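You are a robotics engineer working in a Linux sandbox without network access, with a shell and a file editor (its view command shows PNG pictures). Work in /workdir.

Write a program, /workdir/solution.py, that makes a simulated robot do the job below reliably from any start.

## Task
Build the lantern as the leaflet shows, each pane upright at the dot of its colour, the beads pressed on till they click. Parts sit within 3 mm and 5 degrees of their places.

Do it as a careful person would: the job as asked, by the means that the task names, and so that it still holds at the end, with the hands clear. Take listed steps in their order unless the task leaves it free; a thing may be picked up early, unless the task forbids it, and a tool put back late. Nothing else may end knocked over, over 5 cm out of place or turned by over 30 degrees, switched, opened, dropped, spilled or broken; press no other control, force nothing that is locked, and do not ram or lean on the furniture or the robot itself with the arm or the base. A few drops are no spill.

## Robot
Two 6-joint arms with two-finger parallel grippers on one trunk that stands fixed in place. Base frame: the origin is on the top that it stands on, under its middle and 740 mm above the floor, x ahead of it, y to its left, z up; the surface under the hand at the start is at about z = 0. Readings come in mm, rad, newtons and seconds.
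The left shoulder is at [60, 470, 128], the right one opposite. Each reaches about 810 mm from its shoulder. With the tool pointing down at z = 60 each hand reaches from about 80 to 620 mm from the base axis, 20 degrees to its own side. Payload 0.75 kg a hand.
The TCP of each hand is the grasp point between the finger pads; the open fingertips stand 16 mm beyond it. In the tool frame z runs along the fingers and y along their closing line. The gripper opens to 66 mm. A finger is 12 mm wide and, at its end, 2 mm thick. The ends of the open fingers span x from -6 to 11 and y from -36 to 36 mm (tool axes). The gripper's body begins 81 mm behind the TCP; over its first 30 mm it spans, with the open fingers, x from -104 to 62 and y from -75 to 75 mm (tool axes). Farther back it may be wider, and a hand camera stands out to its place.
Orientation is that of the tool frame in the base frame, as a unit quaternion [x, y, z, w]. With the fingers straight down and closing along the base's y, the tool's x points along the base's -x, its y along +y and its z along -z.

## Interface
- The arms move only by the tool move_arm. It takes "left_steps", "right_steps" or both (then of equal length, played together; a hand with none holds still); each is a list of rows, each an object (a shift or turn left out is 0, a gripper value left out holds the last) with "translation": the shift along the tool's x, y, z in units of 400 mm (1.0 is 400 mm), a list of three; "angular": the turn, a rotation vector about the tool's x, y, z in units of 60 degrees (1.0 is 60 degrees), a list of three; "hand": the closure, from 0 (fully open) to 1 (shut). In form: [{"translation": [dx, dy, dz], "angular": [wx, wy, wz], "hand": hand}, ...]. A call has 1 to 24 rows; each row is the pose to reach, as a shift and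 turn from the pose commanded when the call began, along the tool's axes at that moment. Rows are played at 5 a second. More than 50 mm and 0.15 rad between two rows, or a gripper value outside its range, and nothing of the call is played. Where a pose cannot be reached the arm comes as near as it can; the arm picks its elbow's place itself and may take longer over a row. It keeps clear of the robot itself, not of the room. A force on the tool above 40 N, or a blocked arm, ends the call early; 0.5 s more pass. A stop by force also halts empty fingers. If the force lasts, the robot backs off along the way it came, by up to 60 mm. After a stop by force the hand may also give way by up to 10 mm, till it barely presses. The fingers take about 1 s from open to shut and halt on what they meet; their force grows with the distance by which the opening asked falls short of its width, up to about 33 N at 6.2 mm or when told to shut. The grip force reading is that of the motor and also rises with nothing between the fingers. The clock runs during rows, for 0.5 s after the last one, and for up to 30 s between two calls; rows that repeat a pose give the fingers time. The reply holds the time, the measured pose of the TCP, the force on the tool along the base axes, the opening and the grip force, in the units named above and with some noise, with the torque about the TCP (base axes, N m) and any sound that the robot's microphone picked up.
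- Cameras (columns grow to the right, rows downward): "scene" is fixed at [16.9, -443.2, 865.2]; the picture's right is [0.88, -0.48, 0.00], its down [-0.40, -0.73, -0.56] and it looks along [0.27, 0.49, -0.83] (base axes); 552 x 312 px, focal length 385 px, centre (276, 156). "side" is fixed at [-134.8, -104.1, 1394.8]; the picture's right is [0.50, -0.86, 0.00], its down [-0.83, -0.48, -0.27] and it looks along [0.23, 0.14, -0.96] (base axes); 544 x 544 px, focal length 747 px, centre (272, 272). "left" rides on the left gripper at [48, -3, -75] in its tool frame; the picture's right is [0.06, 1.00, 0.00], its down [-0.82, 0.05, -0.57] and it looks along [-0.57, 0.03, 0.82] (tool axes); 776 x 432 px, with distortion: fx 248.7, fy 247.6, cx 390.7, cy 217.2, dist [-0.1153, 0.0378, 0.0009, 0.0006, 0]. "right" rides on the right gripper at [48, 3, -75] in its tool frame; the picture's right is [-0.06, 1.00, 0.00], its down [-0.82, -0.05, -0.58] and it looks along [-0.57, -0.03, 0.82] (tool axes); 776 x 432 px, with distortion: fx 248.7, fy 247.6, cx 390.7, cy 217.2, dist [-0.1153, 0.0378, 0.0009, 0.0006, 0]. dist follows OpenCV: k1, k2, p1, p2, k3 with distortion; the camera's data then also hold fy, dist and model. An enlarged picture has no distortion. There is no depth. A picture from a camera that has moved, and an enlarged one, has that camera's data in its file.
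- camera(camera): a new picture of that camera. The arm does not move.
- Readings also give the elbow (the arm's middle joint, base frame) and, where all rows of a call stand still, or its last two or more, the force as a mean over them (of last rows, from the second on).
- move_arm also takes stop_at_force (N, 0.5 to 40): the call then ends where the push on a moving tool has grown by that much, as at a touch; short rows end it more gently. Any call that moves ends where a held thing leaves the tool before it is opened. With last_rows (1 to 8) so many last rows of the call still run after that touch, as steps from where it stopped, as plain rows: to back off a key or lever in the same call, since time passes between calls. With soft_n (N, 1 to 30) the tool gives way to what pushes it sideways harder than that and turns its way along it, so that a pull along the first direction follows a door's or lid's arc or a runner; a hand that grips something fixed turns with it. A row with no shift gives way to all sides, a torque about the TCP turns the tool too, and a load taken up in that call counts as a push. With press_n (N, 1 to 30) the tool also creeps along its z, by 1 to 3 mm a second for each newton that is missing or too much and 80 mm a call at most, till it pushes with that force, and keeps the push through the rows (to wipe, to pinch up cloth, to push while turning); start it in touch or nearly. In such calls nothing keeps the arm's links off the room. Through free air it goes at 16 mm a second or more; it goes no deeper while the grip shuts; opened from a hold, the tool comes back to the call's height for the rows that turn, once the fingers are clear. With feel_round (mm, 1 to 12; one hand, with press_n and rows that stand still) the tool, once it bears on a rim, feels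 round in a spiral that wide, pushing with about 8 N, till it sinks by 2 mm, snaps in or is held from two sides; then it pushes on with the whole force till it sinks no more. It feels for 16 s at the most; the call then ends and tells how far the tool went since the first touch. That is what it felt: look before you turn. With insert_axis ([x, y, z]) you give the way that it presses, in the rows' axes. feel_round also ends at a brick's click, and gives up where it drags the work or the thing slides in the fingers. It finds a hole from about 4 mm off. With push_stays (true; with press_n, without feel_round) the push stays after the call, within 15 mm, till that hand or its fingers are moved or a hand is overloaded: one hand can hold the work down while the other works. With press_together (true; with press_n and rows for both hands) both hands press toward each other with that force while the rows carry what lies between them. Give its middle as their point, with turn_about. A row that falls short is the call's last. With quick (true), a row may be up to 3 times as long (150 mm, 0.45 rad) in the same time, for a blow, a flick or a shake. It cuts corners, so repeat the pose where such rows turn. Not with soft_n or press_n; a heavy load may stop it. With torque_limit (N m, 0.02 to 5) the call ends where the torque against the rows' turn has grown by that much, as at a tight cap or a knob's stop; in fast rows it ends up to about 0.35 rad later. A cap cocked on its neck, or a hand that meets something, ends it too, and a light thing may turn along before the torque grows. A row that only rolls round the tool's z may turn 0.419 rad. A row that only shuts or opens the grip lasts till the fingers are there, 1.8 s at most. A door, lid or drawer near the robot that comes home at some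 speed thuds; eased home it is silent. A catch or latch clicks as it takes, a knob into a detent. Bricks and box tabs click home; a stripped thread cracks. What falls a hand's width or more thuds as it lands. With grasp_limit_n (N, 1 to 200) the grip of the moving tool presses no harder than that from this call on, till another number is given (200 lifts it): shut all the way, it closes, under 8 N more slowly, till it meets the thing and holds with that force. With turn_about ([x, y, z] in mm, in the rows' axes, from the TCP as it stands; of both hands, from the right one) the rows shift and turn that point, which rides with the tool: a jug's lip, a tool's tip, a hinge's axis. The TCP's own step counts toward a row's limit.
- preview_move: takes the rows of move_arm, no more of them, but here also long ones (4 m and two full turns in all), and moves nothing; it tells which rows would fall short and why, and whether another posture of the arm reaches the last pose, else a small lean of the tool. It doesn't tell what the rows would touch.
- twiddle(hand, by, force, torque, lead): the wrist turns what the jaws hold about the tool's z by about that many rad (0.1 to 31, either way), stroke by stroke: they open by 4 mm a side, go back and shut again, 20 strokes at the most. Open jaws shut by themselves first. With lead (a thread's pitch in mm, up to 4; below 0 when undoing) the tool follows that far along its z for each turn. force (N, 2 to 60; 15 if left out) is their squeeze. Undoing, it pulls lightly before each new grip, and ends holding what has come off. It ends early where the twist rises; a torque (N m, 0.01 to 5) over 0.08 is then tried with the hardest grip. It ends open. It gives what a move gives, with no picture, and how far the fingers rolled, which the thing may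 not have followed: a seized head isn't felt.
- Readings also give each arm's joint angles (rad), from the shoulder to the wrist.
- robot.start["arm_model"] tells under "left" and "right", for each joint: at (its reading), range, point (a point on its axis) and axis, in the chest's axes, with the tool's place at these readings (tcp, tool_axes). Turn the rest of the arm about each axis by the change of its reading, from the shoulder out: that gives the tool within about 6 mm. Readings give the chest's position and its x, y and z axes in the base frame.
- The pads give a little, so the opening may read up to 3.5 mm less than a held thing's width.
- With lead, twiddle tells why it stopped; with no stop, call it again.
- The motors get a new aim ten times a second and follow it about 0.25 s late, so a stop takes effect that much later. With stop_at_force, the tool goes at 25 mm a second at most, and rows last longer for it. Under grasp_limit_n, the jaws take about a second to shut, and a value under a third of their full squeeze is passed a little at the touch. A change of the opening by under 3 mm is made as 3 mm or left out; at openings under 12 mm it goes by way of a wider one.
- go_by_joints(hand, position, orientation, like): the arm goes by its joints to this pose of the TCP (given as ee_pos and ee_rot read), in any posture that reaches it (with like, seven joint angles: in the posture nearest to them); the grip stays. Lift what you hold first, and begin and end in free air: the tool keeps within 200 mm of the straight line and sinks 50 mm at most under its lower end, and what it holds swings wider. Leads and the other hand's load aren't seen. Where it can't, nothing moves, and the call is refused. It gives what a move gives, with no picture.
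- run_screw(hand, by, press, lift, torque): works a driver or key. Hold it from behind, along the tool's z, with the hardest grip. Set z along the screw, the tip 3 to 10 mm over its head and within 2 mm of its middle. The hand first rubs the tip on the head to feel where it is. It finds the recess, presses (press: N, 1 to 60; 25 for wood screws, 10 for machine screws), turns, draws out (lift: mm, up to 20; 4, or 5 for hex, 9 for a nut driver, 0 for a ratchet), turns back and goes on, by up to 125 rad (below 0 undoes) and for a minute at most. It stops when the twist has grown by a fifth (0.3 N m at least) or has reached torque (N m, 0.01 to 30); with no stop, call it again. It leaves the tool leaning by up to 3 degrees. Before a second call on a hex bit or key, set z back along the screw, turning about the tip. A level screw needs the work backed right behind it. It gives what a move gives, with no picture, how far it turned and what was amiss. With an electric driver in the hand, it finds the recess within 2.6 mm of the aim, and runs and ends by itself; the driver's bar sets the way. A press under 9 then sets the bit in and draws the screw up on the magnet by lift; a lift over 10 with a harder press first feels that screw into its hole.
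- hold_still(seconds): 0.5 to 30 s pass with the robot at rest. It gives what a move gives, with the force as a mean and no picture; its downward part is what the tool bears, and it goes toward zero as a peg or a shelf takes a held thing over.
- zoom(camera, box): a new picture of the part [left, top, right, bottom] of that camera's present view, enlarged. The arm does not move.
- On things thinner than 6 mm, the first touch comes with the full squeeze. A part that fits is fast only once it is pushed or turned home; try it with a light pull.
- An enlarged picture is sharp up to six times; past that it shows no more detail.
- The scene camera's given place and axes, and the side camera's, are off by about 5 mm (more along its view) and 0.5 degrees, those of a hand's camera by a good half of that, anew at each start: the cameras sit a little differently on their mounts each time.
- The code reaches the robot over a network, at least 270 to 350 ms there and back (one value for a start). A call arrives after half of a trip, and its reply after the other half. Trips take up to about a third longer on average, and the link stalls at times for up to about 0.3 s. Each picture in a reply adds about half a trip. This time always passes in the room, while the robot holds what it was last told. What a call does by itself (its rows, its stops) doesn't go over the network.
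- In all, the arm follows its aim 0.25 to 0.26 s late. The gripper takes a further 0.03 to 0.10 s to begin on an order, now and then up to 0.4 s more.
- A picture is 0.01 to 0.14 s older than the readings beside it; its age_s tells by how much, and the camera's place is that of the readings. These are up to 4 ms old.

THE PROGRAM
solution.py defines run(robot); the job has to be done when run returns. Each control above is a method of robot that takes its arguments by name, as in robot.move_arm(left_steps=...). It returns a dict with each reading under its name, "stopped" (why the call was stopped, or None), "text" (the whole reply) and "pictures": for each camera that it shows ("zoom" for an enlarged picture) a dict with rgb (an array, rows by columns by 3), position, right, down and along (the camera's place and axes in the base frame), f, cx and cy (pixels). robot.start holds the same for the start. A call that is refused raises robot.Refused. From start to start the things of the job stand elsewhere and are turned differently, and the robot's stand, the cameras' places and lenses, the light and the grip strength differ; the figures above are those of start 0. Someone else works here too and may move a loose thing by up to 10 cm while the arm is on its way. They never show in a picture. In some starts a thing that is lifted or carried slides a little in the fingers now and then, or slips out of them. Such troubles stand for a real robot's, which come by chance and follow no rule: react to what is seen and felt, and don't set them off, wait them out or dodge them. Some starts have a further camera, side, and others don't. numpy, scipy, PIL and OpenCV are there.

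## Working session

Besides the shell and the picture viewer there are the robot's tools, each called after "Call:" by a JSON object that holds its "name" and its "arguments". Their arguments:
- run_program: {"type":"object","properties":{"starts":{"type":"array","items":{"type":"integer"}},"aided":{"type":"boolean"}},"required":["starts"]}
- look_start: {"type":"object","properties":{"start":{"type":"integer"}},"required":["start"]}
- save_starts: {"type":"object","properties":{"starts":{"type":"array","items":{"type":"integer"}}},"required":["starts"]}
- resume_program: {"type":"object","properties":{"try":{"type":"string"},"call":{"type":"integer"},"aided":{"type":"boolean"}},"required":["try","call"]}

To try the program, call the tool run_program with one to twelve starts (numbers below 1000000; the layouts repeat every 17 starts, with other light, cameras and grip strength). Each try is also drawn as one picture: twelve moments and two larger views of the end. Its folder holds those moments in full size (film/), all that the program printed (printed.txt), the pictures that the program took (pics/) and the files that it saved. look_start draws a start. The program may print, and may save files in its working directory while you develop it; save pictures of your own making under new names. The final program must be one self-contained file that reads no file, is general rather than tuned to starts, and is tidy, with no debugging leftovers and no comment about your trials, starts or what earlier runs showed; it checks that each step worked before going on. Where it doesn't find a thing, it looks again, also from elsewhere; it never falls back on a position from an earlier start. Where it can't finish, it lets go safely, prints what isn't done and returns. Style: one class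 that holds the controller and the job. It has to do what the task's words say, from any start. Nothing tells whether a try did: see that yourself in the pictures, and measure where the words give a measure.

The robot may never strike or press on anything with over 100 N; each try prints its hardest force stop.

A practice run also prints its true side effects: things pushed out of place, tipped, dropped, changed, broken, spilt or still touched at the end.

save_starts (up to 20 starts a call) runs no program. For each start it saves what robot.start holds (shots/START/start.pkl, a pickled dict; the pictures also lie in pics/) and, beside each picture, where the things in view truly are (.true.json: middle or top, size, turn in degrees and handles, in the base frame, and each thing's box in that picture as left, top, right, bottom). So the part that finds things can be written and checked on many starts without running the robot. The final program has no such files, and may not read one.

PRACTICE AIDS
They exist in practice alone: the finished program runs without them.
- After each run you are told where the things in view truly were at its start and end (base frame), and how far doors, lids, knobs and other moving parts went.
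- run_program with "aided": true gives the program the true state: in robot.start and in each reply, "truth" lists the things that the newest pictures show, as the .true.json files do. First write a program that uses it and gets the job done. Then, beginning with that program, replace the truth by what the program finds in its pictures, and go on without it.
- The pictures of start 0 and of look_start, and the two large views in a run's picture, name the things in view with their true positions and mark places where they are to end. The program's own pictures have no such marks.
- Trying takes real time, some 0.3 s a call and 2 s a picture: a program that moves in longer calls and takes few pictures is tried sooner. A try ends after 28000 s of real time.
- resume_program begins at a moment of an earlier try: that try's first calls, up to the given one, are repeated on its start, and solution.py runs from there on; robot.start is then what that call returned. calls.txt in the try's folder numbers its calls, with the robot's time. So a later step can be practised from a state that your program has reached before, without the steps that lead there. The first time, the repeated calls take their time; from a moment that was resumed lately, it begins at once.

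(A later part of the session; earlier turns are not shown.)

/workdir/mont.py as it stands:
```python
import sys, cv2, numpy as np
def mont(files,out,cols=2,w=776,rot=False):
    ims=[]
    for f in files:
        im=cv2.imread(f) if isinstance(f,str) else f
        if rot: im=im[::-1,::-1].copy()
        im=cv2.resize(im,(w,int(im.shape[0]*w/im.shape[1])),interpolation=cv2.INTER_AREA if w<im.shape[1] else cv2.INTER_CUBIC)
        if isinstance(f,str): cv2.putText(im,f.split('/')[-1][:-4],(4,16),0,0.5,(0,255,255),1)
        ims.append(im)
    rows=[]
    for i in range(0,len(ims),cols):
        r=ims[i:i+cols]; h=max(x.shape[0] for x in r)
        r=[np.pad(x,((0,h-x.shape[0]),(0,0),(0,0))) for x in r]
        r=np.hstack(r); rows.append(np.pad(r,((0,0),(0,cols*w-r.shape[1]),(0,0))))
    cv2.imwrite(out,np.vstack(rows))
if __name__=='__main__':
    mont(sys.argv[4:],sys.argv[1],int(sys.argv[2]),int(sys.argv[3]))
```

View /workdir/m1.png

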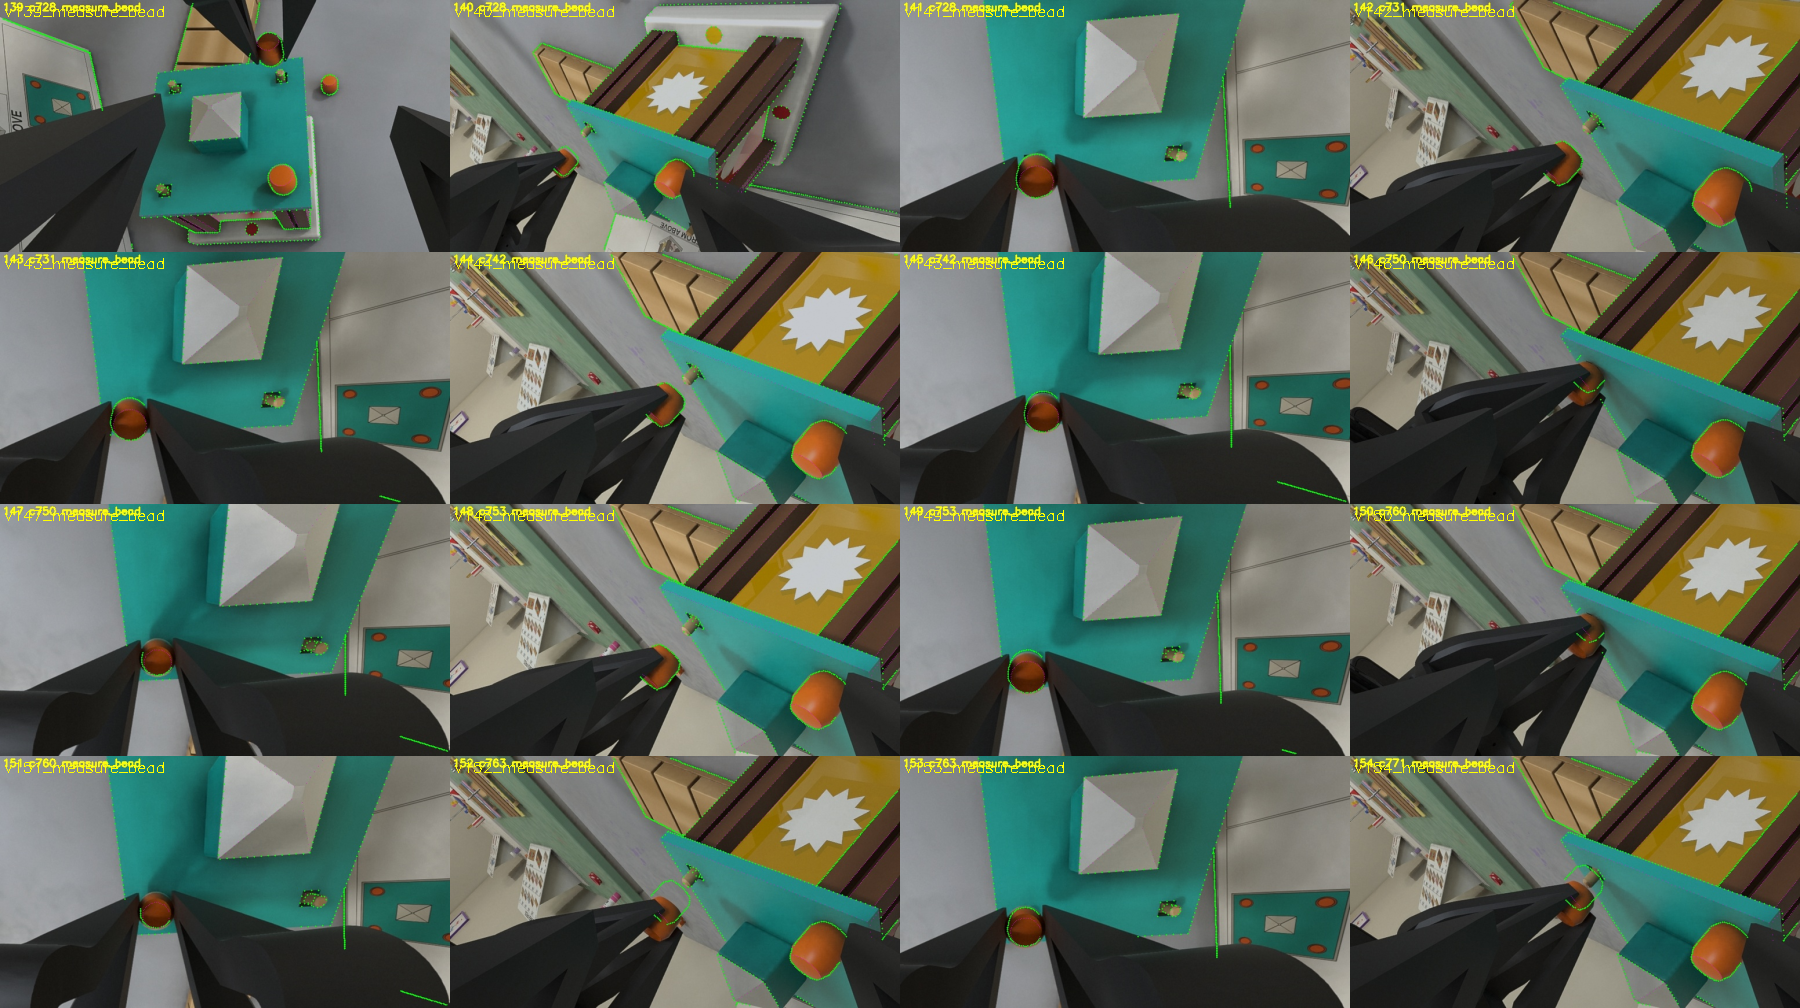

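```bash
cd /workdir; cat src/c_vision.py | sed -n 1,235p
```

```text
from b_shapes import *
#<<<

# ---------------------------------------------------------------- pictures

def camera_pose(picture):
    return frame([picture["right"], picture["down"], picture["along"]], picture["position"])


def make_view(picture, balance=1, camera=None):
    """A picture with its camera's pose and the colour that the table has in it."""
    return SimpleNamespace(rgb=picture["rgb"], balance=np.float32(balance), focal=picture["f"],
                           centre=np.array([picture["cx"], picture["cy"]]), pose=camera_pose(picture),
                           camera=camera, maps={}, tools={}, robot=[])


def table_grey(picture):
    """The colour of the bare table, which is most of what lies between the arms."""
    view = make_view(picture)
    pixels = project(view, np.array(list(itertools.product(range(0, 450, 10), range(-450, 450, 10), [0]))))
    colours = sample(view.rgb, pixels[None, inside(view, pixels)])[0]
    top, low = colours.max(axis=1), colours.min(axis=1)
    return np.median(colours[(top > 60) & (top - low < 0.25 * top)], axis=0)


def colour_map(view, colour, level=0):
    """How much each pixel looks like this colour, from 0 to 255, in a picture halved level times."""
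    if (colour, level) in view.maps:
        return view.maps[colour, level]
    if level:
        likeness = cv2.pyrDown(colour_map(view, colour, level - 1))
    elif colour == "dot":
        likeness = np.max([colour_map(view, name) for name in PANE_COLOURS], axis=0)
    else:
        middle, play = COLOURS[colour][:2]
        pale, vivid, dark, bright = np.log(np.float32(COLOURS[colour][2:]))
        smooth = cv2.GaussianBlur(view.rgb / view.balance, (0, 0), 0.8)
        hue, *others = cv2.split(cv2.cvtColor(smooth, cv2.COLOR_RGB2HSV))
        saturation, value = np.log(others[0] + 0.003), np.log(others[1] + 0.003)
        margins = [(play - np.abs(np.abs(np.abs(hue - middle) - 180) - 180)) / 6,
                   np.minimum(saturation - pale, vivid - saturation) / 0.35,
                   np.minimum(value - dark, bright - value) / 0.45]
        likeness = (255 * np.clip(0.5 + np.minimum.reduce(margins), 0, 1)).astype(np.uint8)
    view.maps[colour, level] = likeness
    return likeness


def project(view, points):
    local = apply(inv(view.pose), points)
    return view.centre + view.focal * local[..., :2] / np.maximum(local[..., 2:], 1.0)


def inside(view, pixels, rim=4):
    return np.all((pixels > rim) & (pixels < np.array(view.rgb.shape[1::-1]) - rim), axis=-1)


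def sample(image, pixels):
    """An image's values at a two-dimensional array of pixel places."""
    places = (pixels - 0.5).astype(np.float32)
    return np.float32(cv2.remap(image, places, None, cv2.INTER_LINEAR, borderMode=cv2.BORDER_REPLICATE))


def hidden(points, eye, pose, boxes, own=False):
    """Which points these boxes hide from the eye. A box doesn't hide its own skin."""
    back = inv(pose)
    start = apply(back, points)[:, None]
    way = apply(back, eye) - start + 1e-9
    cuts = (boxes[:, 0] + 0.3 - start) / way, (boxes[:, 1] - 0.3 - start) / way
    hit = np.maximum(np.minimum(*cuts).max(axis=2), 0) < np.minimum(np.maximum(*cuts).min(axis=2), 1)
    if own:
        hit &= ~np.all((start > boxes[:, 0] - 0.3) & (start < boxes[:, 1] + 0.3), axis=2)
    return hit.any(axis=1)


def pose_of(thing, tools=None):
    """Where a thing is. It stands on the table, rides on another thing or is in a hand."""
    if thing.parent is None:
        return thing.local
    return (tools[thing.parent] if thing.parent in HANDS else pose_of(thing.parent, tools)) @ thing.local


def outline(view, thing, scene, most=300):
    """Points along those edges of a thing that the view should show."""
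    pose, eye, rows = pose_of(thing, view.tools), view.pose[:3, 3], thing.shape.edges
    sight = apply(inv(pose), eye) - rows[:, :3]
    front, other = np.sum(sight * rows[:, 6:9], axis=1) > 0, np.sum(sight * rows[:, 9:12], axis=1) > 0
    index = np.flatnonzero(np.where(rows[:, 15] > 0, front | other, front ^ other))
    ends = project(view, apply(pose, rows[index, :6].reshape(-1, 2, 3)))
    lengths = np.minimum(np.linalg.norm(ends[:, 1] - ends[:, 0], axis=1), 1200) / 3 + 1e-9
    places = np.interp(np.arange(0.5, lengths.sum()), np.r_[0, np.cumsum(lengths)], np.arange(len(index) + 1))
    index, part = index[places.astype(int)], places[:, None] % 1
    points = apply(pose, rows[index, :3] * (1 - part) + rows[index, 3:6] * part)
    keep = np.flatnonzero(inside(view, project(view, points)))
    keep = keep[::len(keep) // (2 * most) + 1]
    keep = keep[~hidden(points[keep], eye, pose, thing.shape.boxes, own=True)]
    for solid in view.robot + [(pose_of(t, view.tools), t.shape.boxes) for t in scene if t is not thing]:
        keep = keep[~hidden(points[keep], eye, *solid)]
    keep = keep[::len(keep) // most + 1]
    index, points = index[keep], points[keep]
    pixels = project(view, points)
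    along = unit(project(view, points + 0.1 * unit(rows[index, 3:6] - rows[index, :3]) @ pose[:3, :3].T) - pixels)
    normals = along[:, ::-1] * (-1, 1)
    outward = np.sum(normals * (project(view, points + 0.1 * rows[index, 12:15] @ pose[:3, :3].T) - pixels), axis=1)
    painted = np.all(rows[index, 6:9] == rows[index, 9:12], axis=1)
    return SimpleNamespace(view=view, thing=thing, points=points, pixels=pixels,
                           normals=normals * np.where(outward < 0, -1, 1)[:, None], colours=thing.shape.colours[index],
                           outer=((front ^ other)[index] | painted) & np.any(rows[index, 12:15] != 0, axis=1))


def colour_step(line, moves, level, reach):
    """How much of their colour lies inside and outside the points of an outline, for each of
    several ways to move them. The picture is halved level times."""
    pixels = (line.pixels + moves - 0.5) / 2 ** level + 0.5
    sides = np.zeros((2,) + moves.shape[:2])
    for colour in np.unique(line.colours):
        image, rows = colour_map(line.view, colour, level), line.colours == colour
        sides[:, :, rows] = [sample(image, pixels[:, rows] + side * reach * line.normals[rows]) for side in (-1, 1)]
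    return sides / 255


def edge_candidates(line, reach, count=3):
    """The offsets in pixels of the clearest edges across each point, and how well each would do."""
    steps = np.arange(-reach - 3, reach + 3.1, 0.5)
    across = line.pixels[:, None] + steps[:, None] * line.normals[:, None]
    along = line.normals[:, None, ::-1] * (-1, 1)
    profile = np.mean([sample(line.view.rgb, across + side * along) for side in (-1.5, 0, 1.5)], axis=0)
    profile /= line.view.balance
    slope = np.linalg.norm(gaussian_filter1d(profile, 1.4, axis=1, order=1), axis=2)
    slope /= profile.mean(axis=2) + 0.3
    middle = slope[:, 1:-1]
    peaks = middle * ((middle > slope[:, :-2]) & (middle >= slope[:, 2:]) & (np.abs(steps[1:-1]) <= reach))
    best = np.argsort(-peaks, axis=1)[:, :count]
    before, peak, after = (np.take_along_axis(slope, best + i, axis=1) for i in range(3))
    offsets = steps[best + 1] + 0.25 * np.clip((before - after) / np.minimum(before - 2 * peak + after, -1e-9), -1, 1)
    within = colour_step(line, offsets.T[..., None] * line.normals, 0, 2.5)[0].T
    return offsets, np.clip(np.take_along_axis(peaks, best, axis=1) / 0.025 - 0.2, 0, 1) * (0.25 + 0.75 * within)


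# ---------------------------------------------------------------- fitting

WRIST = 200.0       # from the TCP back to the point that the hand turns about


def loose(subject, play, moved=np.eye(4)):
    """An unknown: a thing, a view or a hand whose pose may be off by a play, and which may have been
    moved already. A play is six standard deviations, of shifts and turns in the carrier's axes."""
    return SimpleNamespace(subject=subject, play=play, moved=untwist(moved) / np.maximum(play, 1e-9))


def is_view(subject):
    return hasattr(subject, "rgb")


def rides_on(thing, carrier):
    return thing is carrier or (thing.parent not in (None,) + HANDS and rides_on(thing.parent, carrier))


def pivot(subject, view):
    """The frame in which a play is meant."""
    if is_view(subject):
        return subject.pose
    if subject in HANDS:
        return view.tools[subject] @ shift(z=-WRIST)
    carrier = pose_of(subject, view.tools) @ inv(subject.local)
    return carrier if subject.parent in HANDS else carrier @ shift(*subject.local[:3, 3])


def nudge(unknown, step, views):
    """Moves an unknown by a step in units of its play."""
    subject = unknown.subject
    unknown.moved = unknown.moved + step
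    for view in views if subject in HANDS else views[:1]:
        about = pivot(subject, view)
        move = about @ twist(step * unknown.play) @ inv(about)
        if is_view(subject):
            subject.pose = move @ subject.pose
        elif subject in HANDS:
            view.tools[subject] = move @ view.tools[subject]
            view.pose = move @ view.pose if view.camera == subject else view.pose
        else:
            pose = pose_of(subject, view.tools)
            subject.local = subject.local @ inv(pose) @ move @ pose


def sense(subject, line):
    """Whether an outline moves with something (1), against it (-1) or not at all."""
    if subject in HANDS:
        return (line.thing.parent == subject) - (line.view.camera == subject)
    return -1 if subject is line.view else int(rides_on(line.thing, subject))


def pixel_slopes(line, unknowns):
    """How the pixels of an outline move with each unknown, per unit of its play."""
    slopes = np.zeros((len(line.points), 2, len(unknowns), 6))
    for i, unknown in enumerate(unknowns):
        if sense(unknown.subject, line):
            about = pivot(unknown.subject, line.view)
            axes = about[:3, :3].T[:, None] * sense(unknown.subject, line)
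            turned = np.cross(axes, line.points - about[:3, 3])
            moves = np.concatenate([np.broadcast_to(axes, turned.shape), turned]) * unknown.play[:, None, None]
            slopes[:, :, i] = np.moveaxis(project(line.view, line.points + 1e-3 * moves) - line.pixels, 0, -1) * 1e3
    return slopes.reshape(len(line.points), 2, 6 * len(unknowns))


def outlines(views, carriers, scene, most):
    """The outlines of some things and of what rides on them."""
    things = [t for t in scene if any(rides_on(t, carrier) for carrier in carriers)]
    lines = [outline(view, thing, scene, most) for view in views for thing in things]
    return [line for line in lines if line.outer.sum() > 3]


def seek(views, unknown, scene, width=1.0, things=None):
    """Moves one unknown, within its play times width, to where its outlines, or those of these
    things, best part the colours. Returns how well they then do, from 0 to 1."""
    lines = [line for line in outlines(views, things or [unknown.subject], scene, 120) if sense(unknown.subject, line)]
    if not lines:
        return 0.0
    slopes = [pixel_slopes(line, [unknown]) * width for line in lines]
    across = np.vstack([np.einsum("np,npk->nk", line.normals, s) for line, s in zip(lines, slopes)])
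    spread, ways = np.linalg.eigh(across.T @ across / len(across))
    spread = np.sqrt(np.maximum(spread, 1e-9))
    rng = np.random.default_rng(0)
    tries = np.vstack([np.zeros(6), rng.normal(0, 1.3, (900, 6))])
    top = int(np.clip(np.log2(spread[-1] / 3), 1, 4))
    for level in [top] + list(range(top, 0, -1)) + [1]:
        gain = sum(np.subtract(*colour_step(line, np.moveaxis(s @ tries.T, -1, 0), level, 1.2)) @ line.outer
                   for line, s in zip(lines, slopes)) / sum(line.outer.sum() for line in lines)
        order = np.argsort(0.003 * np.sum(tries ** 2, axis=1) - gain)
        best = tries[order[:12]]
        jitter = rng.normal(size=(300, 6)) * np.minimum(0.5, 0.6 * 2 ** level / spread) * rng.uniform(0.2, 1, (300, 1))
        tries = np.vstack([best, best[np.arange(300) % 12] + jitter @ ways.T])
    nudge(unknown, best[0] * width, views)
    return float(gain[order[0]])
```

```bash
cd /workdir; cat dev/replay.py; grep -n "def bead_shape" -A14 src/b_shapes.py; grep -n "COLOURS" -A12 src/b_shapes.py | head -40; grep -n "GRIPS" -B1 -A14 src/e_body.py | head -60
```

```text
import sys,pickle,glob,time; sys.path[:0]=['/workdir/src','/workdir/dev','/workdir']
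import f_job as M
from f_job import *
from mont import mont
from wrap import where
np.set_printoptions(precision=2,suppress=True,linewidth=200)
W=lambda P:where(M,P)
def state(path):
    L=Lantern.__new__(Lantern); L.eases={}; L.duds=[]; vars(L).update(pickle.load(open(sorted(glob.glob('/workdir/runs/'+path))[-1],'rb'))); return L
def bgr(v,k=120): return np.clip((v.rgb/v.balance if hasattr(v,'rgb') else v.image)*k,0,255).astype(np.uint8)[...,::-1].copy()
def draw(v,things,scene=None,k=120):
    im=bgr(v,k)
    for t in things:
        l=outline(v,t,scene or things,300)
        for (x,y),o in zip(l.pixels,l.outer): cv2.circle(im,(int(x),int(y)),1 if o else 0,(0,255,0) if o else (255,0,255),-1)
    return im
import json,os
def pic(run,n):
    z=[int(l.split()[0]) for l in open(f'/workdir/runs/{run}/calls.txt') if l.strip().endswith('zoom')]
    n=sorted(int(f.split('_')[0]) for f in os.listdir(f'/workdir/runs/{run}/pics') if f.endswith('zoom.json'))[z.index(n)]
    p=json.load(open(f'/workdir/runs/{run}/pics/{n:03d}_zoom.json')); p['rgb']=cv2.imread(f'/workdir/runs/{run}/pics/{n:03d}_zoom.png')[...,::-1].copy(); return p
def shot(L,run,n,cam,angles=None):
    p=pic(run,n); a={h:arm_angles(L.nominal[h],L.reading(h)) for h in HANDS}; a.update(angles or {})
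    a[cam]=arm_angles(L.nominal[cam],camera_pose(p)@inv(L.nominal[cam].camera))
    return SimpleNamespace(camera=cam,picture=p,gaps={h:L.gap(h) for h in HANDS},angles=a)
160:def bead_shape():
161-    lines = [("amber", loft([circle(r, z) for r, z in ((7, 0.3), (8.7, 3.3), (8.7, 14), (7.1, 17.6))], (3,)))]
162-    signs = [(1.0, "orange", circle(3, 9, count=4)), (-1.0, "orange", circle(20, 9, count=12)),
163-             (0.4, "table", circle(22, 0, count=8))]
164-    return shape(lines, [box(9, 9, 0, 18)], signs, symmetry=24, spacing=6.0)
165-
166-
167-@functools.cache
168-def pane_shape(colour):
169-    faces = [oblong(34.5, 44.5, z, corner=3.0) for z in (-1.5, 1.5)]
170-    lines = [(colour, loft(faces, (0, 1), place=shift(z=44.5) @ turn(X, QUARTER)))]
171-    return shape(lines, [box(34.5, 1.5, 0, 89)], symmetry=2, spacing=6.0)
172-
173-
174-@functools.cache
13:PANE_COLOURS = ("green", "blue", "red", "yellow")
14-
15-# Hue and its play in degrees, then the ranges of saturation and of brightness (the table's is 1).
16:COLOURS = {
17-    "white": (45, 32, 0.045, 0.24, 0.95, 99.0),
18-    "paper": (45, 45, 0.025, 0.15, 0.85, 99.0),
19-    "cream": (44, 12, 0.10, 0.29, 0.45, 99.0),
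20-    "ivory": (45, 25, 0.05, 0.29, 0.45, 99.0),
21-    "wood": (33, 6, 0.30, 0.68, 0.36, 99.0),
22-    "brown": (22, 9, 0.22, 0.66, 0.12, 1.00),
23-    "orange": (19, 9, 0.56, 9.0, 0.45, 99.0),
24-    "amber": (19, 10, 0.50, 9.0, 0.15, 99.0),
25-    "teal": (172, 16, 0.35, 9.0, 0.20, 99.0),
26-    "green": (118, 38, 0.20, 9.0, 0.20, 99.0),
27-    "blue": (222, 28, 0.22, 9.0, 0.20, 99.0),
28-    "red": (3, 17, 0.40, 9.0, 0.35, 99.0),
102-
103:GRIPS = {
104-    "light": grasp([(0, 6)], ways=24, lean=70, width=38, opening=54, squeeze=20),
105-    "flame": grasp([(0, 18)], ways=24, lean=80, width=9, opening=26, squeeze=20),
106-    "post": grasp([(0, 60), (-4, 60), (4, 60)], ways=4, lean=70, width=24, opening=48),
107-    "pane": grasp([(0, 67), (-16, 67), (16, 67), (-21, 42), (21, 42), (-21, 24), (21, 24)],
108-                  ways=2, lean=80, width=3, opening=24),
109-    "roof": grasp([(0, 11)], ways=4, lean=60, width=34, opening=60),
110-    "bead": grasp([(0, 4)], ways=24, lean=60, width=18, opening=36),
111-}
112-PAD = 8.0       # the middle of the pads, beyond the TCP
113-BACK = 55.0     # how far behind a grip the hand starts
114-
115-
116-@functools.cache
117-def grip_poses(hold):
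118-    """Tool poses in a thing's frame that close level across it, and a cost for each."""
119:    grip = GRIPS[hold]
120-    leans = np.arange(-grip.lean, grip.lean + 1, 10) * DEG
121-    x, z, tilt = np.array([(x, z, lean) for x, z in grip.places for lean in leans]).T
122-    poses = shift(x, 0, z + 8 * np.cos(tilt) + 6.5 * np.abs(np.sin(tilt))) @ turn(Y, np.pi - tilt) @ shift(z=-PAD)
123-    return poses, (tilt / (40 * DEG)) ** 2 + np.abs(x) / 30
124-
125-
126-def ways_round(kind):
127:    return turn(Z, np.arange(GRIPS[kind].ways) * 2 * np.pi / GRIPS[kind].ways)
128-
129-
130-def pane_takings():
131-    """The grips on a pane, both ways round."""
132-    return (ways_round("pane")[:, None] @ grip_poses("pane")[0]).reshape(-1, 4, 4)
133-
134-
135-def passing_costs(grips):
136-    """What it costs to pass a pane from each of these grips to each taking. It is infinite where
137-    the grippers would come too close, or would have to face each other. A single grip is one that
138-    is made already, and needs less to spare."""
139:    body, moves = link_points(GRIPS["pane"].opening)[2], inv(grips)[:, None] @ pane_takings()
140-    tree, costs, margin = cKDTree(body), np.full(moves.shape[:2], np.inf), 1.0 if len(grips) > 1 else 0.85
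141-    for pair in zip(*np.nonzero(margin * np.abs(moves[..., 2, 2]) < 0.55)):
142-        apart = tree.query(apply(moves[pair], body), distance_upper_bound=40)[0]
143-        if apart.min() > 12 * margin and apart[body[:, 2] < -40].min() > 35 * margin:
144-            costs[pair] = 6 + 20 / apart.min()
145-    return costs
146-
147-
148-@functools.cache
149-def usual_passing_costs():
150-    return passing_costs(grip_poses("pane")[0])
151-
152-
153-@functools.cache
```

```bash
cd /workdir; sed -n 235,275p src/c_vision.py; python3 - <<'E'
import cv2,numpy as np
ims=[]
for n,(x,y) in (('v142',(490,280)),('v144',(375,262)),('v146',(405,225)),('v150',(405,225))):
    import glob
    im=cv2.imread(glob.glob(f'/workdir/runs/050_start103/{n}_*')[0])
    if n=='v142': x,y=368,282
    ims.append(cv2.resize(im[y-70:y+70,x-70:x+70],None,fx=3,fy=3,interpolation=cv2.INTER_CUBIC))
cv2.imwrite('/workdir/m1.png',np.hstack(ims))
E
```

```text
def refine(views, unknowns, scene, things=None, firm=1.0, reaches=(6, 3, 2)):
    """Fits the unknowns to the edges in the views, holding them by firm times their play to where
    they began. Returns, for each thing, the share of its outline that was found and the number of
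    points looked at."""
    shares = collections.defaultdict(lambda: (0.0, 0))
    for reach in reaches:
        lines = outlines(views, things or [unknown.subject for unknown in unknowns], scene, 300)
        if not lines:
            return shares
        slopes = np.vstack([np.einsum("np,npk->nk", line.normals, pixel_slopes(line, unknowns)) for line in lines])
        offsets, merits = map(np.vstack, zip(*(edge_candidates(line, reach) for line in lines)))
        moved = np.concatenate([unknown.moved for unknown in unknowns])
        step, rows = np.zeros_like(moved), np.arange(len(slopes))
        for scale in np.geomspace(reach, max(0.6, reach / 4), 6):
            weights = merits * np.exp(-0.5 * ((offsets - (slopes @ step)[:, None]) / scale) ** 2)
            choice = weights.argmax(axis=1)
            weighted = slopes.T * weights[rows, choice] * (firm / max(1.0, scale)) ** 2
            step = np.linalg.solve(weighted @ slopes + np.eye(len(step)), weighted @ offsets[rows, choice] - moved)
        for unknown, six in zip(unknowns, step.reshape(-1, 6)):
            nudge(unknown, six, views)
    found = (merits * (np.abs(offsets - (slopes @ step)[:, None]) < 1.2)).max(axis=1) > 0.35
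    owners = np.concatenate([np.where(line.outer, id(line.thing), 0) for line in lines])
    shares.update({owner: (found[owners == owner].mean(), np.sum(owners == owner)) for owner in set(owners)})
    return shares


def fit(views, unknown, scene, widths, things=None):
    """Seeks one unknown at these widths in turn and then refines it. Returns how well it parts the
    colours, and what refine returns."""
    gains = [seek(views, unknown, scene, width, things) for width in widths]
    return gains[-1], refine(views, [loose(unknown.subject, unknown.play * widths[-1])], scene, things)


# ---------------------------------------------------------------- finding things on the table

CELL = 4.0
GRID_FROM, GRID_SIZE = np.array([-260.0, -760.0]), (270, 380)


def evidence(views, colour, z, known):
```

View /workdir/m1.png

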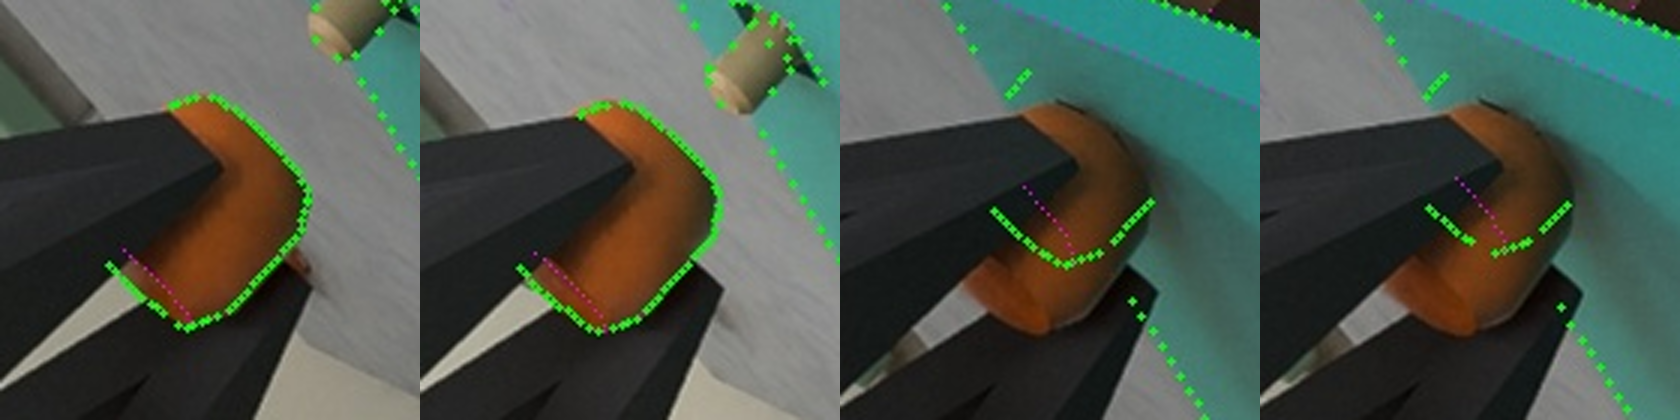

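```bash
cd /workdir; dev/lg 050_start103 . 200 | awk '/^97[0-9] /{f=1} f' | grep -v -E "CHECK|poise|find |find_|take_stock|follow_base" | sed -E 's/ (ro|pa|po|li|ba)[0-9]+\/[0-9]+//g; s/ \[[-0-9., ]*\]$//' | cut -c1-150 | head -60
```

```text
974 measure True part (-2.1 1.1 0.9|0 0 0) base (-0.9 -0.4 0|0 0 0) wr [0.4 0.1 0.5] S62 be75/108 be62/143
977 measure True part (-0.7 -0.1 1.1|0 0.1 0) base (-0.2 -0.3 0|0 0 0) wr [0.2 -0.1 -0.2] S57 0.25:44/1:57 be57/124
983 sink 5.9 0 (-0.9 0.2 6.8|0.3 0.2 0) F 0 2 5
984 sink 2.8 0 (-1.0 -0.9 3.7|-0.3 0.3 0.1) F 1 2 7
985 sink 0 0 (-1.2 -0.7 3.6|-0.2 0.3 0.2) F 0 1 9
986 sink 2.1 5 (-1.5 -0.7 3.2|-0.1 0.4 0.1) F 0 2 9
987 sink 1.7 10 (-2.3 -0.7 2.1|0 0.3 0.2) F -4 -3 10
988 eased (-2.3 -0.7 2.1|0 0.3 0.1) F 5 8 8
990 measure True part (0.5 0 0.3|0 0 0) base (-0.2 0 0|0 0 0) wr [0. 0. -0.] S37 0.25:37/1:37/5:36 be37/110
990 enter True
991 sink -2.1 0 (-2.8 -0.2 1.8|0.2 0.6 0.2) F 3 6 9
992 sink 0.3 5 (-2.8 -0.2 1.8|0.1 0.5 0.2) F -4 -3 4
993 sink 0.3 10 (-2.8 -0.2 1.8|0.2 0.4 0.2) F 2 5 14
994 sink 0.3 15 (-2.8 -0.3 1.1|0.1 0.2 0.1) F -1 1 13
995 sink -0.4 20 (-2.5 -0.2 -1.2|0 0.1 0.1) F 6 10 19
996 sink -2.7 25 (-1.0 -1.0 -7.6|-0.4 -0.5 0) F 6 12 21
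997 eased (-1.1 -0.8 -7.5|-0.3 -0.3 0) F 4 9 7
999 insert True
1001 measure False part (0 0 0|0 0 0) base (0 0 0|0 0 0) wr S5 be61/60 be5/135
1008 measure True part (5.5 -1.7 0.4|-3.4 4.3 0.1) base (0.3 0.1 0|0 0 0.1) wr S44 1:1/5:44 be68/115 be44/185
1008 check [14.94 5.8 0.49] 5.5 False
1008 check False
1008 choose bead right at (317.4 -60.3 116.5|-2.8 -5.2 -72.8) tilt 30
1013 measure True part (-0.3 -0.2 -0.4|0.1 -0.1 0) base (0 0.3 0|0 0 0) wr S68 be72/43 be68/61
1020 close_on gap 16.4 force 33.3 (8.0 0 19.3|151.3 -62.0 -40.7)
1029 measure True part (-2.1 0.4 1.8|0 0 0) base (-0.1 -0.1 0|0 0 0) wr [0.4 -0.1 0.2] S29 1:29/5:37 be67/124 be29/139 [-0.2,
1032 measure True part (-0.1 0.1 0.2|0 0 0) base (-0.3 -0.3 0|0 0 0) wr [0.1 -0.3 0. ] S38 0.25:38/1:48/5:46 be75/8 be38/133
1035 sink 6.7 0 (-0.1 0.2 7.5|0.1 0.3 0.1) F 0 1 5
1036 sink 3.5 0 (-0.2 0.3 7.6|0.3 0.5 0.1) F -1 0 10
1037 sink 6.0 5 (-0.2 0.4 7.5|0.3 0.4 0) F -1 0 7
1038 sink 5.9 10 (-0.2 0.4 7.5|0.5 0.3 0) F 0 0 13
1039 eased (-0.1 0.4 7.6|0.4 0.3 0) F -1 2 1
1042 measure True part (0.2 0 0|0 0 0) base (0 -0.3 0|0 0 0) wr [-0. -0.1 -0.1] S40 0.25:40/1:46/5:49 be40/124
1045 sink 6.6 0 (0.2 0.1 7.5|0.1 0.1 0) F 0 0 5
1046 sink 3.5 0 (-0.8 0.6 7.3|0.3 0.3 -0.1) F -1 0 10
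1047 sink 5.8 5 (-0.8 0.6 7.3|0.1 0.5 -0.2) F -3 -2 6
1048 sink 5.7 10 (-0.8 0.6 7.3|0.1 0.4 0.1) F -1 0 12
1049 eased (-0.8 0.7 7.3|-0.1 -0.1 0.2) F -4 -5 2
1052 measure True part (-0.1 0 0.1|0 0 0) base (0 -0.2 0|0 0 0) wr [0.1 -0. 0.2] S44 0.25:44/1:44/5:47 be44/126
1054 sink 6.2 0 (0.1 -0.2 7.3|-0.1 -0.1 0) F 0 1 7
1055 sink 3.4 0 (-0.3 0.3 7.3|0.1 0.1 -0.1) F -1 -1 11
1056 sink 5.8 5 (-0.3 0.3 7.2|0 0.1 0.1) F 1 2 12
1057 sink 5.6 10 (-0.3 0.3 7.2|0 0.1 0.1) F 0 2 14
1058 eased (0 0 7.3|0 0 0) F -1 0 0
1061 measure True part (0 0 -0.1|0 0 0) base (0.1 0 0|0 0 0) wr [0.2 0.1 -0.1] S38 0.25:38/1:48/5:49 be38/124
1064 sink 6.7 0 (0 0.3 7.5|0.2 0 -0.1) F 0 2 7
1065 sink 3.5 0 (-0.2 0.7 7.2|0.3 0 -0.1) F -3 -4 5
1066 sink 5.7 5 (-0.1 0.7 7.2|0.1 0.1 -0.2) F 0 0 9
1067 sink 5.6 10 (-0.2 0.7 7.1|0.1 0.2 0.1) F -1 0 13
1068 eased (-0.2 0.7 7.3|0.1 0.1 0) F -2 -1 1
1071 measure True part (0 0 0.1|0 0 0) base (0 0 0|0 0 0) wr [-0.1 -0. -0.3] S41 0.25:41/1:45/5:49 be41/123
1077 sink 6.4 0 (0 0.3 6.9|0.1 -0.1 0) F 0 1 8
1078 sink 2.9 0 (-0.8 1.2 7.0|0.3 0.1 0) F 0 0 10
1079 sink 5.4 5 (-0.9 1.2 7.0|0.4 0.3 -0.2) F 1 2 9
1080 sink 5.4 10 (-0.7 1.2 7.0|0.3 0.2 -0.2) F 2 2 12
1081 eased (0.1 0.8 7.0|0 0 0) F -1 -2 0
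1084 measure True part (-0.1 0 -0.1|0 0 0) base (0 0.1 0|0 0 0) wr [0.2 -0.1 0.2] S42 0.25:42/1:44/5:44 be42/127
1087 sink 6.8 0 (0.4 -0.1 7.4|-0.2 0 0.3) F 0 2 4
1088 sink 3.4 0 (0.1 0.3 7.1|0.1 0.2 0.1) F 0 0 11
1089 sink 5.6 5 (0.1 0.4 7.1|0.1 0.2 0.1) F -1 -3 10
```

```bash
cd /workdir; for s in 98 105 107 102 100; do echo == $s; dev/lg 050_start$s "RAISE|NOTE move_arm [^N]|REFUSED|settle|choose|hand_over|set_down|enter False|insert False" 210 | grep -B1 -E "RAISE|NOTE|REFUSED|settle|False" | grep -v '^--' | head -40; done
```

```text
== 98
72 choose light left at (335.2 390.0 0|0 0 0) tilt 50
74 NOTE move_arm stopped in row 21 (left hand): the force on the tool passed its limit at 60 N (the readings are from after the stop); the commanded pose is now the measured one ['stopped in row 21 (left hand):
74 RAISE in travel RuntimeError('the left arm was stopped on its way')
92 choose light left at (335.3 390.2 0|0 0 0) tilt 50
94 NOTE move_arm stopped in row 21 (left hand): the force on the tool passed its limit at 53 N (the readings are from after the stop); the commanded pose is now the measured one ['stopped in row 21 (left hand):
94 RAISE in travel RuntimeError('the left arm was stopped on its way')
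112 choose light left at (335.6 390.5 0|0 0 0) tilt 50
114 NOTE move_arm stopped in row 21 (left hand): the force on the tool passed its limit at 49 N (the readings are from after the stop); the commanded pose is now the measured one ['stopped in row 21 (left hand)
114 RAISE in travel RuntimeError('the left arm was stopped on its way')
577 choose pane right at (338.1 -89.3 5.6|0 1.9 -178.2) tilt 40
599 insert False
622 settle False left miss [-1.39 -0.58 4.83] lead [4. 5. -2. -20. -4. 19.]
624 RAISE in close_on RuntimeError('the fingers missed the pane')
== 105
66 choose light right at (464.0 -26.0 0|0 0 0) tilt 10
137 NOTE move_arm stopped in row 8 (right hand): the force on the tool passed its limit at 40 N (the readings are from after the stop); the commanded pose is now the measured one ['stopped in row 8 (right hand)
137 enter False
138 insert False
145 choose light right at (404.2 -102.4 0|0 0 120.0) tilt 0
157 RAISE in travel RuntimeError("the left arm didn't get where it was sent")
586 choose pane right at (281.8 -183.0 6.1|-0.5 2.3 -156.5) tilt 10
608 enter False
609 insert False
== 107
763 choose bead right at (143.3 -76.1 0|0 0 0) tilt 10
778 RAISE in close_on RuntimeError('the fingers missed the bead')
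== 102
68 choose light left at (253.7 357.3 0|0 0 0) tilt 0
71 RAISE in take RuntimeError("the light isn't where it was")
88 choose light left at (192.6 304.2 0|0 0 0) tilt 0
198 enter False
200 insert False
295 enter False
297 insert False
303 choose light left at (181.2 39.3 0|0 0 180.0) tilt 0
416 enter False
418 insert False
511 enter False
513 insert False
519 choose light left at (260.2 -40.1 0|0 0 -150.0) tilt 10
623 enter False
625 insert False
== 100
469 choose pane right at (456.6 -96.7 7.0|0 0.2 170.2) tilt 20
564 enter False
565 insert False
```

```bash
cd /workdir/runs/050_start103; python3 ../../mont.py /workdir/m1.png 3 600 v22[4-9]_* v230_* v24[01]_* v24[2-4]_* && echo ok
```

```text
ok
```

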